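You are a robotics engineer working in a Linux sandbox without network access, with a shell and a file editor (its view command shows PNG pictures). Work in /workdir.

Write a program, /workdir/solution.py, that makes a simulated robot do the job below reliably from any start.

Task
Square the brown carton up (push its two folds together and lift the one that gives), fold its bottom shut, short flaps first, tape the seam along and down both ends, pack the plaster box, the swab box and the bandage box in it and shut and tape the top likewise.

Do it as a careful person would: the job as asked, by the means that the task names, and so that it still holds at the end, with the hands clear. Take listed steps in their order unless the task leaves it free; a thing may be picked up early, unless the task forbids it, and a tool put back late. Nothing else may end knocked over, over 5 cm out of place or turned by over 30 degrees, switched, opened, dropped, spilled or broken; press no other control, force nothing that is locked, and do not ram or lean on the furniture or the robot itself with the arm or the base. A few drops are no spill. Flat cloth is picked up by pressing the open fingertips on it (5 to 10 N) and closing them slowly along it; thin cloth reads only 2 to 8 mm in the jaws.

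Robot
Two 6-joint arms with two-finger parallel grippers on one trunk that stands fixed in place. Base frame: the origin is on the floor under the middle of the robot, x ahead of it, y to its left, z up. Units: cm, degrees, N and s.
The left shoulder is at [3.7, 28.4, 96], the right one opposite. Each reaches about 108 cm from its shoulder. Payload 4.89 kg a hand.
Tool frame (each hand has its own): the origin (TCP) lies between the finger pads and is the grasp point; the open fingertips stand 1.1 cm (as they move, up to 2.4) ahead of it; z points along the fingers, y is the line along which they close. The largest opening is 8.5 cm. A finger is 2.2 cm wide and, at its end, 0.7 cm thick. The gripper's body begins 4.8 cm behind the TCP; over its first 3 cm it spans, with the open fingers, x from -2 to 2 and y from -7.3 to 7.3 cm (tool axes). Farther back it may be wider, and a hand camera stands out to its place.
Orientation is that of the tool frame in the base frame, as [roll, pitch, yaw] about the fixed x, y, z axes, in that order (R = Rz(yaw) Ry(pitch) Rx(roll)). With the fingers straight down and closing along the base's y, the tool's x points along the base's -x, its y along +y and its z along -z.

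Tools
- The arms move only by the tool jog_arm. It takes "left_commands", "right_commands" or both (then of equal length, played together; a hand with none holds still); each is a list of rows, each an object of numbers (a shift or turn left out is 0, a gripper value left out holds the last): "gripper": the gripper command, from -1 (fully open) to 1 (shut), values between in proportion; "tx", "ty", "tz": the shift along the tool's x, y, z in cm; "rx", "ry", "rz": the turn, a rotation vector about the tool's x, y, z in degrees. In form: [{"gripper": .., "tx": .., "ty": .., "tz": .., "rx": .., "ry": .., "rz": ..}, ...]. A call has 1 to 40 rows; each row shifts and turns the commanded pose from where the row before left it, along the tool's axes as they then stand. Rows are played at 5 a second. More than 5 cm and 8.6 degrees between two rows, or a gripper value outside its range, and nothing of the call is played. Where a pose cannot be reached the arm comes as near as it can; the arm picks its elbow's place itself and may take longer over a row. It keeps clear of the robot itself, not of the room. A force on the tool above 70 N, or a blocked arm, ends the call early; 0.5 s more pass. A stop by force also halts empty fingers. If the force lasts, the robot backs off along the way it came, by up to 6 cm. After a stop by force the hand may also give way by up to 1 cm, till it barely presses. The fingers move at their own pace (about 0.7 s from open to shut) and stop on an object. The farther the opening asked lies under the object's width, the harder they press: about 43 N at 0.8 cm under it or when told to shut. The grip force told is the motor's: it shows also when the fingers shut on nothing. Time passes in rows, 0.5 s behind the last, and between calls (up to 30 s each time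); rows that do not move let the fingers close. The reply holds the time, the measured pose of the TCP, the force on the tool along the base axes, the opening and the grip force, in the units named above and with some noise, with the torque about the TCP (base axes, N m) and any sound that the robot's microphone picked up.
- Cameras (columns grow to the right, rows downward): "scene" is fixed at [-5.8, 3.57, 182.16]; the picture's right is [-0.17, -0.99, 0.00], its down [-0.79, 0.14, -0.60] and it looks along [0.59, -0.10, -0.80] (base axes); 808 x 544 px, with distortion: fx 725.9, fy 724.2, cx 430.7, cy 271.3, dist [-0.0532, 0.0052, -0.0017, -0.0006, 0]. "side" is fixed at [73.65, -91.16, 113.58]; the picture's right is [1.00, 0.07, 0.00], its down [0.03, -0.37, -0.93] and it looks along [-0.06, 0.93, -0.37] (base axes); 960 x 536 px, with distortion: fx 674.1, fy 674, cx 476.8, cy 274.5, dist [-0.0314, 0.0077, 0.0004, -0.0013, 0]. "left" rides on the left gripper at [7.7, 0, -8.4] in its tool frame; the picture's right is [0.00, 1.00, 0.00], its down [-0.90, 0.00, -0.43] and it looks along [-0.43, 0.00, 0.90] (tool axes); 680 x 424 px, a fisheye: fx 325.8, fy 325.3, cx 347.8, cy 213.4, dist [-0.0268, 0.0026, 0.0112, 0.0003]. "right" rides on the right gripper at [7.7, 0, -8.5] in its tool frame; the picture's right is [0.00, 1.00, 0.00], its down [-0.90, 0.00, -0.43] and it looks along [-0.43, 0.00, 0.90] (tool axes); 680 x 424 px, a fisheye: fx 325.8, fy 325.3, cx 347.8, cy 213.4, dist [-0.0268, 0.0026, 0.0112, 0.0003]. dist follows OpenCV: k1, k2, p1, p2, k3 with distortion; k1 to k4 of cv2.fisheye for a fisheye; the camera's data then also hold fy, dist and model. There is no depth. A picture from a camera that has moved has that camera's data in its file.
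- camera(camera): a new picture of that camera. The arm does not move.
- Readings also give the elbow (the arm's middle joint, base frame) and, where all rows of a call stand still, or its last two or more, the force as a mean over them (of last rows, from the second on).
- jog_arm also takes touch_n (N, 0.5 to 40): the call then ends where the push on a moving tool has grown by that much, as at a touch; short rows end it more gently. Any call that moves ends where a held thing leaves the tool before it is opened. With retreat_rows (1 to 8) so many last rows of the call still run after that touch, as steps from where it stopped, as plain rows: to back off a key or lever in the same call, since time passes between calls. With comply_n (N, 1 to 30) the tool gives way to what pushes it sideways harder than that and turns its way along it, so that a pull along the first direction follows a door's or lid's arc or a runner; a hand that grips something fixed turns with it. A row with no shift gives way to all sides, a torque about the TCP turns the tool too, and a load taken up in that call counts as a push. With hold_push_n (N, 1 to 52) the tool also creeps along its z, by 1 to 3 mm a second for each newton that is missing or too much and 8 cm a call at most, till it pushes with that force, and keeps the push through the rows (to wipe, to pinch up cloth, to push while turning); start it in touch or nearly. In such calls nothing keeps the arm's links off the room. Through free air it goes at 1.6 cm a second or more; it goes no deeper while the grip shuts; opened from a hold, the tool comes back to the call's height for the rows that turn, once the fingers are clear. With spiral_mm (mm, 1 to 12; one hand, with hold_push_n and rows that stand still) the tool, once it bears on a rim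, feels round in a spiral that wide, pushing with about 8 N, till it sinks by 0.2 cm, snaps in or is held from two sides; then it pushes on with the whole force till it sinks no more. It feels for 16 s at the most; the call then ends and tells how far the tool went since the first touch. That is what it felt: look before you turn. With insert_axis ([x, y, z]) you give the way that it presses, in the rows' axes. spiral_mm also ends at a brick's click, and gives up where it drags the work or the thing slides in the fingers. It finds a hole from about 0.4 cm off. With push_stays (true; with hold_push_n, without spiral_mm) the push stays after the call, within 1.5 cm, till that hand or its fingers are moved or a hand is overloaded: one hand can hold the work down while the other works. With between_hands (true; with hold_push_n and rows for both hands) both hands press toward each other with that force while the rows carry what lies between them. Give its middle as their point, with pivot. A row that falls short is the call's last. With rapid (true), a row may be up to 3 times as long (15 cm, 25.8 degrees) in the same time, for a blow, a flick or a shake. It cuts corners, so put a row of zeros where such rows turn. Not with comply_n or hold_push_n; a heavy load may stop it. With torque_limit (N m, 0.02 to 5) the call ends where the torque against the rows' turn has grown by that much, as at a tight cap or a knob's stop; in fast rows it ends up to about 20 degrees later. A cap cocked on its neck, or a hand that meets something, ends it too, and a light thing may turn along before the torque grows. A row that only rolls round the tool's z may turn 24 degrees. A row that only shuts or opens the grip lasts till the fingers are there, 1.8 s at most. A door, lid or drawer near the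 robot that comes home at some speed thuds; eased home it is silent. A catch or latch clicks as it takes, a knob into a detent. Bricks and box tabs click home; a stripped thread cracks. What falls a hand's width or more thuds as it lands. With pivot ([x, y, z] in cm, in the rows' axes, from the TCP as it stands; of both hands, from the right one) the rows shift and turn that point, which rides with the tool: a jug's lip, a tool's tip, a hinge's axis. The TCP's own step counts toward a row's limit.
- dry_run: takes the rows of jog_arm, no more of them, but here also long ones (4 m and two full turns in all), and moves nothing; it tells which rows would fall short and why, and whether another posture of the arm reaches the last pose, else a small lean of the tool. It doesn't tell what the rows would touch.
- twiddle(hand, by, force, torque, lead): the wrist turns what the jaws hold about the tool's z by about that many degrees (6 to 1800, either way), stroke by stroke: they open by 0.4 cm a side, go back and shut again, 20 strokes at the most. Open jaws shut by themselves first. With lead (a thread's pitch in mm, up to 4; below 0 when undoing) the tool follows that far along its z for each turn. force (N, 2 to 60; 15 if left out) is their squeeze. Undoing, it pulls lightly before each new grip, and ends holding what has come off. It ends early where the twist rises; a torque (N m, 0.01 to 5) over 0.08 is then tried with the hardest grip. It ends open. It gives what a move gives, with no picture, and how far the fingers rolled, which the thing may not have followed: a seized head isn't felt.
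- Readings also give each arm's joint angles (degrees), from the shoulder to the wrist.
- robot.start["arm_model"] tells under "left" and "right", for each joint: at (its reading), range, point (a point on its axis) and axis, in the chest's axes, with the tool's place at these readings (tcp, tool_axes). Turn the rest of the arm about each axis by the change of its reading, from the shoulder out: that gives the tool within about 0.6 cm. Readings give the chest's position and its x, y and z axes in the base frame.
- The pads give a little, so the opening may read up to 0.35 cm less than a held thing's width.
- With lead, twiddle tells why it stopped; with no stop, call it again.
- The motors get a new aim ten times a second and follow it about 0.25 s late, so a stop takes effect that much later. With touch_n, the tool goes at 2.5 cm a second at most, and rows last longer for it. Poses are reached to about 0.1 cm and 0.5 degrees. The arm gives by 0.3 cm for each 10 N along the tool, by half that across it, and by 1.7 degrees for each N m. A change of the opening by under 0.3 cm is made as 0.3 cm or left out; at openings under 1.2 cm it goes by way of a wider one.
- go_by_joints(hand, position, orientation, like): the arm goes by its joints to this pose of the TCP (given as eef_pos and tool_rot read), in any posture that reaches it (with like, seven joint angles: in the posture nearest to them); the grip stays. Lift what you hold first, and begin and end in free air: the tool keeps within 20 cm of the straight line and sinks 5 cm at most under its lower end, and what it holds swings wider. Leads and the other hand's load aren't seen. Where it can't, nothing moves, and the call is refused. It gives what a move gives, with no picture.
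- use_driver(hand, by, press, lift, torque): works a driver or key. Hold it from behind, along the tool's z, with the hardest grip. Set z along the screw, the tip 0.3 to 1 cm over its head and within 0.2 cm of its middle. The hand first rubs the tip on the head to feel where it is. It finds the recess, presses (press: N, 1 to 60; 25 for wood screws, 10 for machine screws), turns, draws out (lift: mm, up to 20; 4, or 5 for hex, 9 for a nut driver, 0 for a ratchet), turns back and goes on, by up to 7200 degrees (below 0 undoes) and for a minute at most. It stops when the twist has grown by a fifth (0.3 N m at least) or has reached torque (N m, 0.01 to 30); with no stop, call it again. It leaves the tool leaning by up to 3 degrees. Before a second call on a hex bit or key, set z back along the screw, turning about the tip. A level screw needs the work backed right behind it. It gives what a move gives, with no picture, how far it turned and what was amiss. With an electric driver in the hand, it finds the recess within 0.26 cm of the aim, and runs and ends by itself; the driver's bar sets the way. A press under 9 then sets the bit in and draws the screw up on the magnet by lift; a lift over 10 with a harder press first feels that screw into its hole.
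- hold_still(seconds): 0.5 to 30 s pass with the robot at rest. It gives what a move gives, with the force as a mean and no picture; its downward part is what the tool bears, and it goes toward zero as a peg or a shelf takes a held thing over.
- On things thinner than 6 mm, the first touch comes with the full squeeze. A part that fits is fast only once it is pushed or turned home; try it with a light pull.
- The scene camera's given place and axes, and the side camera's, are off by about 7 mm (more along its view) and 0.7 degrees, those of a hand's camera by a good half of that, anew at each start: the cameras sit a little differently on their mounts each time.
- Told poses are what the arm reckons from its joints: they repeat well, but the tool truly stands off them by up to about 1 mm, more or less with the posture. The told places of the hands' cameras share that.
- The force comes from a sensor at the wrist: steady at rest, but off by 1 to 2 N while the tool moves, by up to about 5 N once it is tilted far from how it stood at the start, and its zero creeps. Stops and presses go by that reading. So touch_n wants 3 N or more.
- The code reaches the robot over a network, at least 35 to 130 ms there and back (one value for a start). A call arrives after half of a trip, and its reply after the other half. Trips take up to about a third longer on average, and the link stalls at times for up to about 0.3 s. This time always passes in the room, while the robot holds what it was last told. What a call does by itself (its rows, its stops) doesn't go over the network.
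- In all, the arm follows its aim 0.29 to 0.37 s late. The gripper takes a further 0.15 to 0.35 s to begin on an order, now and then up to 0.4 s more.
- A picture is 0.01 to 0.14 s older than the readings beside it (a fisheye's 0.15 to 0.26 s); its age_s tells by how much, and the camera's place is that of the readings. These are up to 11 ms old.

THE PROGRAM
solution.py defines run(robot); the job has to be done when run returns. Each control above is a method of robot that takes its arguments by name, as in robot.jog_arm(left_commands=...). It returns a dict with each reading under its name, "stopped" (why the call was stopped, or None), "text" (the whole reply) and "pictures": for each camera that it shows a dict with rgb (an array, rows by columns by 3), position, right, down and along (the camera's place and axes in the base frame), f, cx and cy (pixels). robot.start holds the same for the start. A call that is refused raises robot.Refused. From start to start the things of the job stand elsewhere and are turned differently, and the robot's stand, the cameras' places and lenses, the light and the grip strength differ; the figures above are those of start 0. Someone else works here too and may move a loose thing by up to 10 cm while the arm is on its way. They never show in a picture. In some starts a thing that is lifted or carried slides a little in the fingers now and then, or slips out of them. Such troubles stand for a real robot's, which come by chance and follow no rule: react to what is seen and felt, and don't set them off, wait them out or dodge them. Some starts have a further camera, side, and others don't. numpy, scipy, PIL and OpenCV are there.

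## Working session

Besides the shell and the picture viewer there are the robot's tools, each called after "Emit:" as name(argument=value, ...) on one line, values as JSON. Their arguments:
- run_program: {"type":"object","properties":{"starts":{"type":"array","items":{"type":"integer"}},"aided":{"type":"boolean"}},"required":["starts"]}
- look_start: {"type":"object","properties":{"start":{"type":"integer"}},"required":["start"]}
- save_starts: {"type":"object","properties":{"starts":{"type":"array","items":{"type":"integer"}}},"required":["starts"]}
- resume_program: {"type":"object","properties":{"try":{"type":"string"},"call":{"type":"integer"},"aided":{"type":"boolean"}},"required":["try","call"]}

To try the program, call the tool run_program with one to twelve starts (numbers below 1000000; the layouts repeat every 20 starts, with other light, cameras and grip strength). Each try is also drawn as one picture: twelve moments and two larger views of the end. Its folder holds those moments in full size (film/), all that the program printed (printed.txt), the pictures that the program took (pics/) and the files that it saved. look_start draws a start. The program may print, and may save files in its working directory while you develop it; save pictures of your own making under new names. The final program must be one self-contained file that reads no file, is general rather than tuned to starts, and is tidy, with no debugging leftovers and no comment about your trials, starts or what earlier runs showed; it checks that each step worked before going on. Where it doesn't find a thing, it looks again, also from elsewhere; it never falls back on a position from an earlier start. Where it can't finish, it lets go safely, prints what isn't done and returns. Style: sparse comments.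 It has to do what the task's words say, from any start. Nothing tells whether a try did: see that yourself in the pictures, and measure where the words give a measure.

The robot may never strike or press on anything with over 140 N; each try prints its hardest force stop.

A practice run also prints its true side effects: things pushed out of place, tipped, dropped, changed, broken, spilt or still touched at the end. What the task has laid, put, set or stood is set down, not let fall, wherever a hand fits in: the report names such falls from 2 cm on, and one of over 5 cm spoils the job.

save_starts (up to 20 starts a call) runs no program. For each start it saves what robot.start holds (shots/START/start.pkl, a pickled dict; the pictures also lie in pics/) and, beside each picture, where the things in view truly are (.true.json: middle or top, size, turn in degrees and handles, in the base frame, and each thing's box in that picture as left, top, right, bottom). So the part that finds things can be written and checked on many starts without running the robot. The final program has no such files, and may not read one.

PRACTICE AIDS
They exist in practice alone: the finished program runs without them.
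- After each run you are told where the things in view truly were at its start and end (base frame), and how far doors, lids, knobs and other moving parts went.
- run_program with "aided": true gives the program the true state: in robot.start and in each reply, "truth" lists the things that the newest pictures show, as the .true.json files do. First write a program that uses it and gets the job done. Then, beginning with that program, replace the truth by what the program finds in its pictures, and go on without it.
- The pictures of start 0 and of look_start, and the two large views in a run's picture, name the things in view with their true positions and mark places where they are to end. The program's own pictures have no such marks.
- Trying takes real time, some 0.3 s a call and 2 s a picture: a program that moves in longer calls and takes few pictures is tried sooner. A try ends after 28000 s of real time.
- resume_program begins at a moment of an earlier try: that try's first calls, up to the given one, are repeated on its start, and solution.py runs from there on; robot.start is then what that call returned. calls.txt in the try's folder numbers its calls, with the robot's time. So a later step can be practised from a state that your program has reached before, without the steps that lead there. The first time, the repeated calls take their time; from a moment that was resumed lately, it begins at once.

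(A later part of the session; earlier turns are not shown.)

```bash
cd /workdir; sed -n 520,1000p src/steps.py
```

```text
            poses = [C @ press(leaning(lean, -front), side * X,
                               fingertips(0), *np.add(on_flap(X, *f), [3.2 * Y, 0 * Y]))
                     for f in arc]
            return [up(5, poses[0]), *poses, C @ shift(5, 0, 10) @ inv(C) @ poses[-1]]

        return self.plan('fold the short flaps', {'left': (left, (1, -1), (0, 10, 20)),
                                                  'right': (right, (1, -1), (35, 45, 25), (0, 15, 25))})

    def front_flap(self, left, wide=True):
        """The right hand's path, first on the flap's edge, so that the carton does not slide, then on its face."""
        C = self.mouth
        arc = [(-55, 1.2), (-35, 1.2), (-18, 1.1), (-8, 0.7), (0, 0.5)] if wide else [(-20, -0.4), (2, 0.1)]
        arc += [(6, 0.4), (15, 0.4), (25, 0.4), (35, 0.3), (45, 0.2)]

        def path(side, lean, aside, first):
            def hand(angle):
                return leaning(aside, -np.interp(angle, (-55, 15), (lean + first, lean))), side * Y

            edge = [C @ press(*hand(angle), [(0, y, tip(0)) for y in (-0.7, 0.7)],
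                              on_flap(-Y, angle, FLAP - sink)[0] + X, Z)
                    for angle, sink in arc]
            face = [C @ press(*hand(f[0]), fingertips(0), *np.add(on_flap(-Y, *f), [u * X, 0 * X]))
                    for u, *f in ((1.5, 58, 5.8), (2.5, 70, 4.8), (3.5, 82, 4), (3.5, 90, 3.5, -1.0))]
            return [up(5 + 4 * wide, edge[0]), *edge, *face]

        choices = path, (-1, 1), (35, 45), (10, 25, 0), (0, -12)
        return self.plan('fold the front flap', {'right': choices}, still=left)['right']

    def back_flap(self, right):
        """The left hand's path; its open fingers end on both long flaps."""
        C, out = self.mouth, -20 * (self.stance == 'splayed')

        def path(side, lean):
            arc = ((out, 6.6, 2), (out, 6.6), (out / 2, 6.7), (10, 6.7), (25, 6.4), (40, 5.9), (55, 5.2), (70, 4.2),
                   (82, 3.3), (90, 2.9, -0.9))
            poses = [C @ press(leaning(-lean), side * X, fingertips(8.5, [-side]),
                               *np.add(on_flap(Y, *f), [np.interp(f[0], (40, 82), (-2, -4.5)) * X, 0 * X]))
                     for f in arc]
            return [up(5, poses[0]), *poses]

        return self.plan('fold the back flap', {'left': (path, (-1, 1), (35, 45, 25))}, still=right)['left']

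    def fold_short(self):
        arms, paths = self.arms, self.short_flaps()
        self.travel({h: p[0] for h, p in paths.items()}, gap={'left': 8.5, 'right': 0})
        free = arms.force('left')
        self.follow(paths, 1, -1, step=1.2, rest=1)
        self.follow(paths, -1, step=2.5)
        probe(f'short flaps {(arms.force("left") - free)[2]:.1f}')
        if (arms.force('left') - free)[2] < 1.5:
            raise Failed('the short flaps are not under the fingers')

    def fold_long(self, stance, again):
        """Folds the long flaps, and leaves the left hand holding them down."""
        arms = self.arms
        path = self.front_flap(arms.pose('left'), again or self.stance == 'splayed')
        self.travel({'right': path[0]}, gap=0)
        free = arms.force('right')
        arms.go({'right': path[1:]}, step=1, rest=2)
        _, back, down = (arms.force('right') - free) @ self.mouth[:3, :3]
        probe(f'front flap {back:.1f} {down:.1f}')
        if down < max(4, back):
            raise Failed('the front flap is not under the fingers')
        self.lift(np.clip(self.mouth[2, 3] + 10 - arms.aim['left'][2, 3], 0, 10), 'left')
        path = self.back_flap(arms.pose('right'))
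        self.travel({'left': path[0]}, gap=8.5)
        self.stand(stance, self.places['carton'])
        arms.go({'left': path[1:]}, step=1, rest=1)
        arms.back_off(7, 'right')
        arms.bear('left', 20)
        height = apply(inv(self.mouth) @ arms.pose('left'), fingertips(8.5))[:, 2].min()
        probe(f'shut {height:.2f}')
        if not -0.6 < height < 1.2:
            raise Failed('the long flaps do not lie flat')

    def open_out(self):
        for _ in range(3):
            self.attempt(self.splay)
            self.see('splayed', 'open')
            if self.stance == 'splayed':
                return
        raise Failed('the flaps do not stay open')

    def splay(self):
        """Bends the long flaps outward, to make room for the hand."""
        C = self.mouth

        def path(s, side, lean, outward):
            arc = [(0, 5.8, 2.5), (0, 5.8), (-15, 5.8), (-25, 5.8),
                   (-35, 5.8), (-42, 5.8), (-25, 5.8, 0.5), (-10, 5.8, 1)]
            poses = [C @ press(leaning(s * lean, -s * outward), side * s * X,
                               fingertips(0), *on_flap(-s * Y, *f, inner=True))
                     for f in arc]
            return [up(4, poses[0]), *poses, up(5, poses[-1])]

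        ends = [block(C @ shift(s * 11.2, 0, 3.5), (0.4, 14.4, 7.5)) for s in (-1, 1)]
        paths = self.plan('open the flaps out', {
            h: (partial(path, SIGN[h]), (-1, 1), (30, 40, 20), (0, -10)) for h in HANDS}, more=ends)
        self.travel({h: p[0] for h, p in paths.items()}, gap=0)
        self.follow(paths, 1, 7, step=1.2, rest=4)
        self.follow(paths, 7, step=2)
        self.stand('splayed', self.places['carton'])

    # ------------------------------------------------------------ taping

    def seal(self, stance):
        """Shuts the flaps that stand up, short ones first, and tapes them."""
        for attempt in range(5):
            if not alike(self.places['carton'], self.place, 360, 4):
                self.turn(self.stance)
            folded = self.stance == stance or self.attempt(self.fold_short)
            if folded and self.attempt(self.fold_long, stance, attempt > 0):
                self.tape()
                if self.taped(stance):
                    return
            else:
                before = self.stance
                self.see(before, stance)
                self.stand(before, self.places['carton'])
        raise Failed('the flaps do not stay shut')

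    def taped(self, stance):
        shows = np.nan
        for slants in ((48, 42, 35), (55, 40, 30)):
            shows = np.fmax(shows, tape_shows(self.see(stance, slants=slants), self.mouth))
            note('TAPE', np.round(shows, 2))
            if (shows > 0.12).all():
                break
        return not (shows <= 0.12).any()

    def tape(self):
        arms = self.arms
        for attempt in range(5):
            self.stand(self.stance, self.level(find_seam(self.see(self.stance, hands=['right']), self.mouth)))
            report('carton', self.places['carton'], 0, 'seam', 0)
            self.take_gun()
            if (self.bring_gun() or attempt > 1) and self.holds('right'):
                break
            self.put_back('right')
            arms.bear('left', 20)
        else:
            raise Failed('cannot hold the tape gun')
        if not self.attempt(self.lay_tape):
            self.lift(np.clip(5 - self.roller()[2], 0, 10), 'right')
        u, _, z = self.roller()
        if u < 5:
            arms.move({'right': [self.gun(max(u, -10), z, -55), self.gun(10, z, -80)]})
        for _ in range(4):
            if self.put_back('right') or not self.attempt(self.take_gun):
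                break
        if self.held:
            raise Failed('cannot put the tape gun down')
        self.lift(6, 'left')

    def gun(self, u, z, angle):
        """The right hand's pose with the gun's roller at this place in the plane of the seam."""
        grasp = self.held['right'][1] if 'right' in self.held else GRASP
        return self.mouth @ shift(u, 0, z) @ spin(X, 90) @ spin(Z, angle) @ inv(ROLLER) @ grasp

    def roller(self):
        return apply(inv(self.mouth), (self.arms.pose('right') @ inv(self.held['right'][1]) @ ROLLER)[:3, 3])

    def gun_grasp(self, G, _=None):
        def path(back):
            grasp = G @ GRASP
            return [up(9 - 0.75 * back, grasp @ shift(0, 0, -back)), up(0.5, grasp @ shift(0, 0, -1.5)), grasp]

        return self.plan('take the gun', {'right': (path, (8, 4, 1.5, 0))}, [GUN], least=0.1)['right']

    def trace_gun(self):
        """Looks from several sides for the gun where it has fallen."""
        best = 0
        for attempt in range(3):
            target = up(4, self.level(self.places[GUN]))[:3, 3]
            views = [self.look({'right': target}, 32 + 6 * attempt, slants, k)[0]
                     for k, slants in enumerate(((0, 10, -10), (-20, -10, 0), (40, 30, 20)))]
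            G, score = find_fallen_gun(views, self.table[2, 3], self.on_table)
            report('fallen', G, score)
            if score > max(best, 0.5):
                best = score
                self.enter(GUN, G, *GUN_PARTS)
            if best > 0.8 - 0.1 * attempt:
                return
        if not best:
            raise Failed('cannot find the tape gun')

    def shifting(self):
        """The right hand's path that brings the gun as near as it can to lying on its plate within easy reach."""
        G = self.places[GUN]
        home = self.homes.get(GUN, G)
        for by, yaw in itertools.product((0, 2.5, -2.5, 4, -4, 7, 10, 14), (yaw_of(home), yaw_of(self.table) + 90)):
            goal = self.level(flat(*home[:3, 3] + by * inward('right', home), yaw))
            try:
                self.gun_grasp(goal)
                if self.merits[-1] > 0.45:
                    break
            except NoWay:
                pass
        self.homes[GUN] = goal
        corners = [(x + i * a / 2, y + j * b / 2, k * c) for (a, b, c), (x, y) in GUN_PARTS
                   for i, j, k in itertools.product((-1, 1), (-1, 1), (0, 1))]

        def path(nearer, turn, roll, along, lean, side):
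            grasp = HANDLE @ spin(X, roll[0]) @ tool((sin(lean), 0, -cos(lean)), side * X, along * X)
            tilt = spin(Z, turn) @ shift(0, 0, 2.9) @ spin(X, roll[1]) @ shift(0, 0, -2.9)
            start = G @ grasp
            end = shift(nearer * inward('right', goal)) @ goal @ up(-apply(tilt, corners)[:, 2].min(), tilt) @ grasp
            return [start @ shift(0, 0, -8), start, *swing('right', up(4, start), up(4, end), 5), end]

        # The side of the handle that the hand comes from, and the tilt from which the gun is left to settle.
        rolls = [roll for roll in ((0, 0), (90, -35), (-90, 35), (180, -105), (-180, 105))
                 if (G @ spin(X, roll[0]))[2, 2] > 0.35]
        body = [(T, half, slice(2)) for T, half, _ in self.loose[GUN][1:]]
        turns = sorted(range(-150, 181, 30), key=abs) if rolls else ()
        for (nearer, least), turn in itertools.product(((0, 0.3), (8, 0.3), (0, -0.1), (8, -0.1)), turns):
            try:
                choices = (partial(path, nearer, turn), rolls, (-7, -9.5, -12.5), (20, 0, 40, -20, 60, -40), (-1, 1))
                return self.plan('shift the gun', {'right': choices}, [GUN], body,
                                 load={'right': (knuckles(6),)}, least=least)['right']
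            except NoWay:
                pass
        raise NoWay('cannot get at the tape gun')

    def dragging(self):
        """The right hand's path that draws the gun by its hub to where its handle can be got at."""
        G = inv(self.table) @ self.places[GUN]
        hub, handle = apply(G, [(3.3, 1, 2.9), (-8, -1.7, 2.9)])
        u, v = max(31 - handle[0], 26 - G[0, 3]), max(-19 - handle[1], 8 - self.edge - hub[1])

        def path(side, lean, toward):
            T = press(leaning(lean, -toward), side * X, fingertips(4), hub * (1, 1, 2), Z)
            return [self.table @ shift(by) @ T for by in (7 * Z, 2.5 * Z, -2 * Z, max(19 - G[0, 3], 0) * X, (u, v, 0))]

        choices = path, (-1, 1), (0, 15, -15, 30, -30), (10, 25, 35, 45, 0)
        return self.plan('drag the gun', {'right': choices}, [GUN])['right']

    def drag_gun(self):
        arms, (over, near, under, *way) = self.arms, self.dragging()
        self.travel({'right': over}, gap=4)
        arms.move({'right': near}, step=1, touch_n=4)
        push = 12 + float(arms.force('right')[2])
        if arms.move({'right': under}, step=0.3, touch_n=4):
            start = arms.aim['right']
            arms.move({'right': [start] * 5 + [up(start[2, 3] - T[2, 3], T) for T in way]}, step=0.8,
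                      hold_push_n=max(push, 5), insert_axis=(-start[2, :3]).tolist())
            self.enter(GUN, shift((way[-1] - near)[:3, 3] * (1, 1, 0)) @ self.places[GUN])
        probe('gun dragged')
        self.lift(7, 'right')

    def shift_gun(self):
        arms = self.arms
        try:
            over, start, *_, end = self.shifting()
        except NoWay:
            return self.drag_gun()
        self.travel({'right': over}, gap=6)
        arms.move({'right': start}, step=0.5, rest=1, touch_n=8)
        arms.take(0, 'right')
        self.lift(3, 'right')
        probe('gun lifted')
        if 1.7 < arms.gap('right') < 3.6:
            balls = GUN_BALLS.copy()
            balls[:, :3] = apply(inv(start) @ self.places[GUN] @ GRASP, balls[:, :3])
            self.pick_up('right', GUN, (balls,))
            if self.carry('right', up(3, end)):
                arms.move({'right': up(-4, end)}, step=0.4, touch_n=8)
                probe('gun shifted')
                self.enter(GUN, self.homes[GUN])
        self.let_go('right', 3.3)
        arms.settle('right')
        arms.move({'right': arms.aim['right'] @ shift(0, 0, -4)}, step=1)
        self.lift(6, 'right')

    def take_gun(self):
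        arms = self.arms
        for _ in range(8):
            try:
                path, _ = self.reach(GUN, 'right', self.gun_grasp)
            except Failed as trouble:
                if not isinstance(trouble, NoWay):
                    self.trace_gun()
                with suppress(NoWay):
                    self.shift_gun()
                continue
            arms.grip(5.5, 'right')
            if not arms.move({'right': path[1:]}, step=0.5, rest=1, touch_n=8):
                arms.take(0, 'right')
                if 1.7 < arms.gap('right') < 2.7:
                    self.pick_up('right', GUN, (GUN_BALLS,))
                    self.lift(5, 'right')
                    probe('gun')
                    if self.holds('right'):
                        return
                self.let_go('right', 3.3)
            self.lift(8, 'right')
        raise Failed('cannot take the tape gun')

    def bring_gun(self):
        """Takes the gun to the right end of the seam, and tells whether it is seen to lie well in the fingers."""
        if not self.carry('right', self.gun(14.5, 3, -80)):
            return False
        view, hand = self.view('left'), self.arms.pose('right')
        G, score = find_held_gun(view, hand @ inv(GRASP))
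        note('HELD', turn_of(inv(hand @ inv(GRASP)) @ G)[1].round(1), round(score, 2))
        if score > 0.35:
            self.held['right'] = GUN, inv(G) @ hand, self.held['right'][2]
        probe('gun ready', cams=['left'])
        return score > 0.35

    def bracing(self, holding):
        """The left hand's path from the seam to the back flap, and the gun's angles at the left end and at the cut."""
        C, gun, lifted = self.mouth, self.gun, up(4.5, holding)
        down = -39 if Posture('right', [gun(-13.6, 1, -39)]).room(BODY)[0] > 2 else -44

        def path(way, u, aside):
            T = C @ press(leaning(*way), spin(Z, aside)[:3, 1], fingertips(0), np.array([u, 5.6, BOARD - 0.3]), Z)
            return [lifted, *swing('left', lifted, up(4, T), 4), *[T] * 9]

        def run(cut):
            return [gun(14.5, -4.6, -80), *[gun(7, 1.6, -80)] * 4, *[gun(u, 1.6, -65 - u) for u in (4, 0, -4, -8, -11)],
                    gun(-13.6, 1, down), gun(-12.5, -5.5, cut), gun(-16, -5.5, cut), gun(-16, 5, -55)]

        ways = [(-30, 35), (-30, 40), (-15, 40), (-15, 45), (0, 40), (0, 45), (-30, 30), (15, 40), (15, 30)]
        paths = self.plan('hold the carton from behind',
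                          {'left': (path, ways, (-5, -7, -2), (30, 15, 0)), 'right': (run, (-48, down))},
                          but=['carton', *(BOXES if self.stance == 'open' else ())], load={'right': (GUN_BALLS,)})
        return paths['left'][:6], down, self.picks['right'][0]

    def lay_tape(self):
        """Runs the gun up the right end, along the seam and down the left end, and pulls the tape off."""
        arms, C, gun, roller = self.arms, self.mouth, self.gun, self.roller

        def roll(goal, **how):
            """Rolls over the top with a steady push, and gives the roller's height."""
            axis = -between(arms.aim['right'], np.reshape(goal, (-1, 4, 4))[-1], 0.5)[2, :3]
            arms.go({'right': goal}, hold_push_n=11.5 + zero, insert_axis=axis.tolist(), **how)
            arms.settle('right')
            probe(f'rolled {roller()}')
            if not (-0.5 < roller()[2] < 3 and self.holds('right')):
                raise Failed('the roller is not on the seam')
            return roller()[2]

        def meet(side, z, angle):
            """Presses the roller on an end wall; gives where it touched, and where it has to be aimed."""
            free = arms.force('right')
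            if not arms.move({'right': gun(side * 10, z, angle)}, step=0.3, touch_n=3):
                raise Failed('the roller does not meet the carton')
            touch, depth = roller()[0], 0
            for more in (1.25, 0.3, 0.3):
                depth += more
                arms.go({'right': gun(touch - side * depth, z, angle)}, step=0.3, rest=2)
                push = side * (arms.force('right') - free) @ C[:3, 0]
                if push > 5.8:
                    break
            probe(f'wall {touch:.2f} {depth:.2f} {push:.1f}N {roller()}')
            return touch, touch - side * depth

        brace, down, cut = self.bracing(arms.pose('left'))
        arms.go({'right': gun(14.5, -4.6, -80)}, step=2, rest=2)
        zero = float(arms.force('right')[2]) + GUN_WEIGHT
        wall, aim = meet(1, -4.6, -80)
        arms.go({'right': [gun(aim, 3, -80), gun(wall - 2.2, 3, -80), gun(wall - 2.2, 2.3, -80)]}, step=0.8)
        top = roll(arms.aim['right'], rest=7, push_stays=True)
        top = roll(gun(wall - 5.5, top, -80), step=0.8, push_stays=True)
        arms.settle('left')
        arms.go({'left': brace[0]})
        arms.go({'left': brace[1:5]}, gap=0, rest=3)
        arms.go({'left': brace[5]}, step=1.2, rest=1)
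        arms.bear('left', 20)
        probe('braced')
        arms.settle('right')
        top = roll([arms.aim['right']] * 2 + [gun(wall - 23.4, top, -55)], step=0.8)
        corner = (wall - 24, top + 0.3), (wall - 26, top), (wall - 26, top - 1.5)
        for down in range(down, -49, -2):
            trouble = arms.move({'right': [gun(u, z, down) for u, z in corner]}, step=0.8, turn=5, rest=2)
            if trouble != 'out of reach':
                break
        if trouble:
            raise Failed(trouble)
        far, aim = meet(-1, top - 1.5, down)
        arms.go({'right': gun(aim + 0.15, top - 7, down)}, step=0.7, rest=1)
        probe(f'down {roller()}')
        cut = min(cut, down)
        away = [gun(far + 0.4, top - 7, cut), gun(far - 3.5, top - 7, cut), gun(far - 3.5, top + 4, -55)]
        arms.go({'right': away}, step=2)
        probe('away')

    # ------------------------------------------------------------ packing

    def packing(self, name, slot, I, size, right=None):
        """The left hand's path from over a small box at I to a slot, lengthwise, with the camera inside the flaps."""
        C = self.mouth
        goal = C @ shift(slot, 0, BOARD - DEEP)
        bulk = np.array([(9.8, 0, -8.5), (9.8, 0, -12), (-5.6, 0, -8.5),
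                         (-5.6, 0, -12.5), (-3.8, 0, -16), (3.8, 0, -16)])

        def grasp(side, lean, offset):
            return press(leaning(lean), side * X, fingertips(size[1]), np.array([offset, 0, 1.2]), Z)

        def fits(how):
            points = apply(inv(C) @ goal @ grasp(*how), bulk)
            return np.abs(points[points[:, 2] < FLAP + 1, 0]).max(initial=0) < LONG / 2 - 0.9

        def path(how, flip):
            source, T = I @ spin(Z, flip) @ grasp(*how), goal @ grasp(*how)
            over = up(DEEP + FLAP + 2.5, T)
            return [up(7, source), source, up(over[2, 3] - source[2, 3], source), over, up(9, T), T]

        s = -np.sign(slot)
        hows = list(filter(fits, itertools.product((s, -s), (0, -10, 10, -20, 20), (0, 1.2 * s, 2.4 * s))))
        carton = [block(self.places['carton'] @ shift(0, 0, z), size, slice(2))
                  for z, size in ((8.7, STANCES['open'][0]), (14, (22, 20.5, 7)))]
        return self.plan('pack the ' + name, {'left': (path, hows, (0, 180))}, [name, 'carton'], carton, right)['left']

    def pack(self, name):
        """Sets a small box into the carton, at one end or else at the other."""
        arms, slot = self.arms, SLOTS[name]
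        for _ in range(5):
            poses, size = self.reach(name, 'left', partial(self.packing, name, slot))
            arms.grip(size[1] + 1.8, 'left')
            if not arms.move({'left': poses[1]}, step=0.5, rest=1, touch_n=8):
                arms.take(size[1] - 0.9, 'left')
                probe('gripped')
                if abs(arms.gap('left') - size[1]) < 0.55:
                    self.pick_up('left', name)
                    if not arms.move({'left': poses[2]}) and self.carry('left', poses[3]):
                        arms.move({'left': up(-0.8, poses[5])}, step=0.4, touch_n=3.5)
                        height = (arms.pose('left') - poses[5])[2, 3]
                        probe(f'set {height:.2f}')
                        if self.holds('left') and height + size[2] > DEEP - 2 * BOARD:
                            slot = -slot
                            arms.move({'left': poses[3]})
                            self.put_back('left')
                            continue
                self.let_go('left', 1)
            self.lift(poses[3][2, 3] - arms.pose('left')[2, 3], 'left')
            self.travel({'left': poses[3]}, gap=8.5)
            views = [self.view(h) for h in HANDS]
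            if not self.recognise(views, 'splayed'):
                views = self.see('splayed')
            if self.packed(name, views[0]):
                self.loose.pop(name, None)
                return
        raise Failed('cannot get the ' + name + ' into the carton')

    def packed(self, name, view):
        found = [(area, apply(inv(self.mouth), middle))
                 for area, middle, _ in patches(view, name, self.mouth[2, 3] - 5)]
        note('PACKED', *[f'{a:.0f} {m[:2]}' for a, m in found])
        return any(area > 8 and abs(u) < LONG / 2 and abs(v) < SHORT / 2 for area, (u, v, _) in found)

    # ------------------------------------------------------------ the whole

    def steps(self):
        return [('square the carton', [self.survey, self.square]),
                ('shut and tape its bottom',
                 [self.choose_place, partial(self.turn, 'standing'), partial(self.seal, 'capped')]),
                ('turn it over', [partial(self.turn, 'lying'), partial(self.turn, 'open'), self.open_out]),
                *[('pack the ' + name, [partial(self.pack, name)]) for name in BOXES],
                ('shut and tape its top', [partial(self.see, 'splayed'), partial(self.seal, 'shut')])]

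    def give_up(self):
        """Sets down what is still held, and takes the hands clear."""
        for hand in list(self.held):
            self.attempt(self.put_back, hand)
            if hand in self.held and self.arms.move({hand: self.level(self.arms.aim[hand])}, step=0.5, touch_n=5):
                self.let_go(hand, 3.3)
        self.lift(8, *HANDS)


def run(robot):
    job = Job(robot)
    steps = job.steps()
    for k, (_, parts) in enumerate(steps):
        try:
            for part in parts:
                part()
        except (Failed, robot.Refused) as trouble:
            print(f'Stopped: {trouble}. Not done: ' + ', '.join(name for name, _ in steps[k:]) + '.')
            return job.give_up()
    print('The carton is packed, and taped at both ends.')
```

```bash
cd /workdir; cat src/core.py
```

```text
"""Squares a flat carton up, shuts and tapes its bottom, packs three boxes and shuts and tapes its top."""
import itertools
import re
from contextlib import suppress
from functools import partial

import cv2
import numpy as np
from numpy.linalg import inv, norm
from scipy.spatial.transform import Rotation

X, Y, Z = np.eye(3)
HANDS = ('left', 'right')
SIGN = {'left': -1, 'right': 1}


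class Failed(Exception):
    """A step did not work."""


class NoWay(Failed):
    """The arms cannot get at something."""


# ---------------------------------------------------------------- geometry

def sin(a):
    return np.sin(np.radians(a))


def cos(a):
    return np.cos(np.radians(a))


def unit(v):
    return np.asarray(v, float) / norm(v)


def wrap(a, period=360):
    return (a + period / 2) % period - period / 2


def shift(*v):
    T = np.eye(4)
    T[:3, 3] = v[0] if len(v) == 1 else v
    return T


def spin(axis, angle=1.0):
    T = np.eye(4)
    T[:3, :3] = Rotation.from_rotvec(np.asarray(axis, float) * angle, degrees=True).as_matrix()
    return T


def turn_of(T):
    return Rotation.from_matrix(T[:3, :3]).as_rotvec(degrees=True)


def apply(T, points):
    return np.asarray(points, float) @ T[:3, :3].T + T[:3, 3]


def flat(x, y, z, yaw):
    return shift(x, y, z) @ spin(Z, yaw)


def yaw_of(T):
    return np.degrees(np.arctan2(T[1, 0], T[0, 0]))


def tool(along, camera_side, at, point=(0, 0, 0)):
    """The hand's pose with its fingers `along` and its own `point` lying `at`."""
    z = unit(along)
    y = unit(np.cross(z, camera_side))
    T = np.eye(4)
    T[:3, :3] = np.column_stack([np.cross(y, z), y, z])
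    T[:3, 3] = np.asarray(at, float) - T[:3, :3] @ point
    return T


def between(A, B, t):
    T = A @ spin(turn_of(inv(A) @ B), t)
    T[:3, 3] = A[:3, 3] + t * (B[:3, 3] - A[:3, 3])
    return T


def leaning(x, y=0):
    """The way of fingers that point down from a hand leaning by these angles toward x and y."""
    return -unit([np.tan(np.radians(x)), np.tan(np.radians(y)), 1])


def press(along, camera_side, points, at, normal):
    """The hand's pose with the foremost of its `points` lying `at` a face with this normal."""
    R = tool(along, camera_side, (0, 0, 0))
    points = apply(R, points)
    depth = points @ normal
    weights = np.exp((depth.min() - depth) / 0.3)
    point = weights @ points / weights.sum()
    return shift(at - point + normal * (point @ normal - depth.min())) @ R


def fingertips(gap, sides=(-1, 1)):
    return [(x, s * (gap / 2 + y), tip(gap)) for x in (-1.1, 1.1) for y in (0, 0.7) for s in sides]


def knuckles(gap):
    return [(0, s * y, z, r) for s in (-1, 1)
            for y, z, r in ((1.3 + gap / 2, tip(gap) - 5, 2), (4.6 + gap / 10, -5.8 - 0.28 * gap, 1.7))]


def tip(gap):
    """How far the fingertips stand ahead of the TCP at this opening."""
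    return np.sqrt(5.72 ** 2 - (gap / 2 - 0.55) ** 2) - 3.26


def block(T, size, poses=slice(None)):
    """Something to keep clear of, at all the poses of a path or at some."""
    return inv(T), np.asarray(size, float) / 2, poses


def clearance(centres, radii, blocks):
    """For each pose, the least distance of its balls from the blocks."""
    least = np.full(len(centres), 50.0)
    for T, half, poses in blocks:
        d = np.abs(apply(T, centres[poses])) - half
        d = norm(np.maximum(d, 0), axis=-1) + np.minimum(d.max(-1), 0)
        least[poses] = np.minimum(least[poses], (d - radii).min(1))
    return least


# ---------------------------------------------------------------- arms

UPPER, FORE, SIDE, WRIST, HAND = 42.5, 39.2, 13.4, 10.0, 24.2
SHOULDER = {h: np.array([6.0, -42.0 * s, 96.0]) for h, s in SIGN.items()}
BODY = [block(shift(0, 0, 40), (32, 112, 80)), block(shift(-10, 0, 130), (6.5, 6.5, 100))]
PALM = np.array([(0, 0, -14, 4), (8, 0, -10.2, 2.8), (-3.8, 0, -10.5, 2.3), (0, 0, -8, 3),
                 (0, 5.4, -8, 2), (0, -5.4, -8, 2)])
FINGERS = np.array([(0, y, z, r) for y in (-3.5, 0, 3.5) for z, r in ((0.5, 1.8), (-3.5, 2.4))])


class Posture:
    """An arm at each of some poses: joint angles, balls that enclose it, and its ease (1 good, 0 at a limit)."""

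    def __init__(self, hand, poses, extra=()):
        poses = np.asarray(poses)
        s, x, z = SIGN[hand], poses[:, :3, 0], poses[:, :3, 2]
        wrist = poses[:, :3, 3] - HAND * z - SHOULDER[hand]
        radius = np.maximum(norm(wrist[:, :2], axis=1), SIDE + 0.1)
        pan = np.arctan2(wrist[:, 1], wrist[:, 0]) - s * np.arcsin(SIDE / radius)
        out = np.stack([np.cos(pan), np.sin(pan), 0 * pan], 1)
        across = np.cross(Z, out)
        bend = np.arccos(np.clip(s * (z * across).sum(1), -1, 1))
        pitch = np.arctan2(-(z * out).sum(1), -z[:, 2])
        link = np.cos(pitch)[:, None] * out - np.sin(pitch)[:, None] * Z
        end = wrist - WRIST * link - s * SIDE * across
        length = norm(end, axis=1)
        elbow = np.arccos(np.clip((length ** 2 - UPPER ** 2 - FORE ** 2) / (2 * UPPER * FORE), -1, 1))
        lift = (np.arctan2((end * out).sum(1), end[:, 2])
                - np.arctan2(FORE * np.sin(elbow), UPPER + FORE * np.cos(elbow)))
        roll = s * np.arctan2((np.cross(-link, x) * z).sum(1), -(link * x).sum(1))
        q = np.degrees(np.stack([pan, lift, elbow, lift + elbow - pitch, bend, np.unwrap(roll)], 1))
        self.q = q
        tightest = 159 - np.maximum(q[:, 1] - 25, 0) / 8
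        sharpest = 150 + 32 * np.abs(cos(q[:, 5]))
        self.slack = UPPER + FORE - 0.3 - length
        self.ease = np.min([self.slack / 3, (radius - 22) / 8, (tightest - q[:, 2]) / 4,
                            (268 - q[:, 3]) / 15, (q[:, 3] + 10) / 20, (80 - np.abs(q[:, 4] - 90)) / 15,
                            (sharpest - q[:, 4]) / 5, (174 - np.abs(q[:, 5])) / 10], 0)
        joint = UPPER * (np.sin(lift)[:, None] * out + np.cos(lift)[:, None] * Z)
        balls = [(s * 13.8 * across + joint * t, 6) for t in np.linspace(0.2, 1, 6)]
        balls += [(joint + (end - joint) * t, 5.8 - 1.3 * t) for t in np.linspace(0, 1, 8)]
        balls += [(end + s * SIDE * across * t, 4.6) for t in (0.5, 1)]
        balls += [(wrist + link * t, 4.6) for t in (-12.5, -5)] + [(wrist + z * t, 4.6) for t in (-2.5, 0, 5)]
        own = np.vstack([PALM, *extra])
        carried = np.einsum('nij,kj->nki', poses[:, :3, :3], own[:, :3]) + poses[:, None, :3, 3]
        self.centres = np.concatenate([np.stack([c for c, _ in balls], 1) + SHOULDER[hand], carried], 1)
        self.radii = np.concatenate([[r for _, r in balls], own[:, 3]])

    def room(self, blocks):
        return clearance(self.centres, self.radii, blocks)

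    def apart(self, other):
        """The gap to the other arm, less the berth that the robot gives its upper arms."""
        mine, theirs = (p.radii + 3 * (np.arange(len(p.radii)) < 6) for p in (self, other))
        return (norm(self.centres[:, :, None] - other.centres[:, None], axis=-1) - mine[:, None] - theirs).min((1, 2))

    def merit(self, blocks):
        return min(1.0, self.ease.min(), self.room(blocks).min() / 3)


def inward(hand, T):
    """The level way from a place toward the hand's shoulder."""
    return unit((SHOULDER[hand] - T[:3, 3]) * (1, 1, 0))


def choose(options, blocks, extra=None, keep=12):
    """Of each hand's options (cost, poses, note) those that go best together; gives the merit and the notes."""
    ranked = []
    for hand, some in options.items():
        rated = []
        for cost, poses, note in some:
            posture = Posture(hand, poses, (extra or {}).get(hand, ()))
            rated.append((1 if note is None else posture.merit(blocks), cost, posture, note))
        ranked.append(sorted(rated, key=lambda r: r[1] - r[0])[:keep])
    best = None
    for picks in itertools.product(*ranked):
        merit, cost = min(p[0] for p in picks), sum(p[1] for p in picks)
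        if best and merit - cost <= best[0]:
            continue
        if len(picks) == 2:
            merit = min(merit, (picks[0][2].apart(picks[1][2]).min() - 1) / 4)
        if not best or merit - cost > best[0]:
            best = merit - cost, merit, {h: p[3] for h, p in zip(options, picks)}
    return best[1:]


def swing(hand, A, B, n, before=(), after=()):
    """Poses from A to B, between those before and after, that roll the wrist the way its joint allows."""
    axis = np.cross(A[:3, 2], B[:3, 2])
    tilt = axis / max(norm(axis), 1e-9) * np.degrees(np.arctan2(norm(axis), A[:3, 2] @ B[:3, 2]))
    roll = turn_of(inv(spin(tilt) @ A) @ B)[2]
    times = np.linspace(0, 1, n + 1)

    def path(by):
        poses = np.array([spin(tilt, t) @ A @ spin(Z, by * t) for t in times])
        poses[:, :3, 3] = A[:3, 3] + times[:, None] * (B[:3, 3] - A[:3, 3])
        return [*before, *poses, *after]

    poses = path(roll)
    last = Posture(hand, poses).q[-1, 5]
    if abs(last) > 180:
        poses = path(roll - 360 * np.sign(last) * SIGN[hand])
    return poses[1:]


class Arms:
    def __init__(self, robot):
        self.robot = robot
        self.last = dict(robot.start)
        self.aim = {h: self.pose(h) for h in HANDS}
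        self.load = {h: () for h in HANDS}
        self.holding = set()
        self.heard = []

    def pose(self, hand):
        T = shift(self.last[hand + '_eef_pos'])
        T[:3, :3] = Rotation.from_euler('xyz', self.last[hand + '_tool_rot'], degrees=True).as_matrix()
        return T

    def force(self, hand):
        return np.array(self.last[hand + '_ft_force'], float)

    def gap(self, hand):
        return self.last[hand + '_finger_gap']

    def settle(self, *hands):
        for h in hands or HANDS:
            self.aim[h] = self.pose(h)

    def move(self, paths, step=3.0, turn=7.0, gap=None, rest=0, **options):
        """Takes the hands through their poses together; gives the reason if the move was cut short."""
        paths = {h: [self.aim[h], *np.reshape(p, (-1, 4, 4))] for h, p in paths.items()}
        rows = {h: [] for h in paths}
        for k in range(1, max(map(len, paths.values()))):
            legs = {h: (p[min(k - 1, len(p) - 1)], p[min(k, len(p) - 1)]) for h, p in paths.items()}
            n = max(max(norm(B[:3, 3] - A[:3, 3]) / step, norm(turn_of(inv(A) @ B)) / turn) for A, B in legs.values())
            n = max(1, int(np.ceil(n - 1e-6)))
            for h, (A, B) in legs.items():
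                rows[h] += [between(A, B, i / n) for i in range(1, n + 1)]
        for h in rows:
            rows[h] += [rows[h][-1]] * rest
        for first in range(0, max(map(len, rows.values())), 40):
            commands = {}
            for h in rows:
                commands[h + '_commands'] = []
                for T in rows[h][first:first + 40]:
                    D, self.aim[h] = inv(self.aim[h]) @ T, T
                    row = dict(zip(('tx', 'ty', 'tz', 'rx', 'ry', 'rz'), map(float, [*D[:3, 3], *turn_of(D)])))
                    if gap is not None:
                        row['gripper'] = float(np.clip(1 - (gap[h] if isinstance(gap, dict) else gap) / 4.25, -1, 1))
                    commands[h + '_commands'].append(row)
            reply = self.robot.jog_arm(**commands, **options)
            self.last.update(reply)
            self.heard += re.findall(r'\w+', ''.join(re.findall(r'heard: (.*)', reply['text'])))
            trouble = reply['stopped'] or ('out of reach' if 'out of reach' in reply['text'] else None)
            if trouble:
                self.settle(*rows)
                if 'left the tool' in trouble and not any(h + ' hand' in trouble for h in self.holding):
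                    row = first + int(re.search(r'row (\d+)', trouble).group(1)) - 1
                    return self.move({h: r[row:] or r[-1:] for h, r in rows.items()}, step, turn, gap, **options)
                return trouble
        return None

    def go(self, paths, **how):
        trouble = self.move(paths, **how)
        if trouble:
            raise Failed(trouble)

    def bear(self, hand, force):
        """Presses straight down, and keeps doing so while the other hand works."""
        down = -self.aim[hand][2, :3]
        self.go({hand: self.aim[hand]}, rest=5, hold_push_n=force, insert_axis=down.tolist(), push_stays=True)
        self.settle(hand)

    def grip(self, gap, *hands):
        self.move({h: self.aim[h] for h in hands}, gap=gap, rest=4)

    def take(self, gap, *hands):
        self.grip(gap, *hands)
        self.holding |= set(hands)

    def release(self, gap, *hands):
        self.holding -= set(hands)
        self.load.update({h: () for h in hands})
        self.grip(gap, *hands)

    def back_off(self, by, *hands, **how):
        self.settle(*hands)
        self.go({h: self.aim[h] @ shift(0, 0, -by) for h in hands}, **how)

    def route(self, start, goals, blocks):
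        """The hands' paths through free air, by way of places high enough to clear the blocks and each other."""
        ends = {h: (start[h], goals.get(h, start[h])) for h in HANDS}
        best = None
        ways = [(*way, 0, 0) for way in ((0, 0), (6, 0), (12, 0), (12, 8), (20, 8), (20, 16), (30, 12), (30, 24),
                                         (6, -6), (12, -10), (20, -8), (20, -16), (30, -14))]
        for rise, draw, bow, side in ways + list(itertools.product((6, 12, 20), (0,), (5, 10), range(0, 360, 45))):
            paths = {}
            for h, (A, B) in ends.items():
                if h not in goals:
                    paths[h] = [A] * 18
                    continue
                top = max(A[2, 3], B[2, 3], min(A[2, 3], B[2, 3]) + rise) if rise else 0
                over = [shift(draw * inward(h, T) + Z * max(0, top - T[2, 3])) @ T for T in (A, B)]
                paths[h] = swing(h, *over, 12, [between(A, over[0], t) for t in (0, 0.3, 0.6)],
                                 [between(over[1], B, t) for t in (0.4, 0.7, 1)])
                paths[h] = [shift(bow * sin(180 * k / 17) * spin(Z, side)[:3, 0]) @ T for k, T in enumerate(paths[h])]
            postures = {h: Posture(h, [ends[h][0], *paths[h]], (FINGERS, *self.load[h])) for h in HANDS}
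            measures = [(postures['left'].apart(postures['right']) - 1) / 4]
            for h in goals:
                measures += [postures[h].ease, postures[h].room(blocks) / 3]
            worst = min(m.min() - min(1, m[0], m[-1]) for m in measures) - (rise + abs(draw) + bow) / 300
            if not best or worst > best[0]:
                best = worst, {h: paths[h] for h in goals}
            if best[0] > -0.1:
                break
        return best

    def travel(self, goals, blocks, gap=None, tries=3):
        self.settle(*goals)
        worst, paths = self.route(self.aim, goals, blocks)
        stages = [paths]
        if len(goals) == 2 and worst < -0.3:
            for order in (HANDS, HANDS[::-1]):
                a = self.route(self.aim, {order[0]: goals[order[0]]}, blocks)
                b = self.route({**self.aim, order[0]: goals[order[0]]}, {order[1]: goals[order[1]]}, blocks)
                if min(a[0], b[0]) > worst:
                    worst, stages = min(a[0], b[0]), [a[1], b[1]]
        note('route', round(worst, 2)) if worst < -0.25 else None
        for paths in stages:
            moved = [k for k in range(18) if any(
                not np.allclose(p[k], p[k - 1] if k else self.aim[h], atol=1e-3) for h, p in paths.items())]
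            trouble = self.move({h: [p[k] for k in moved or [0]] for h, p in paths.items()},
                                step=4 if worst > -0.9 else 1, turn=8.3 if worst > -0.9 else 3, gap=gap, rest=1)
            if trouble == 'out of reach' and tries:
                note('short', self.last['text'][:200])
                return self.travel(goals, blocks, gap, tries - 1)
            if trouble:
                raise Failed(trouble)
```

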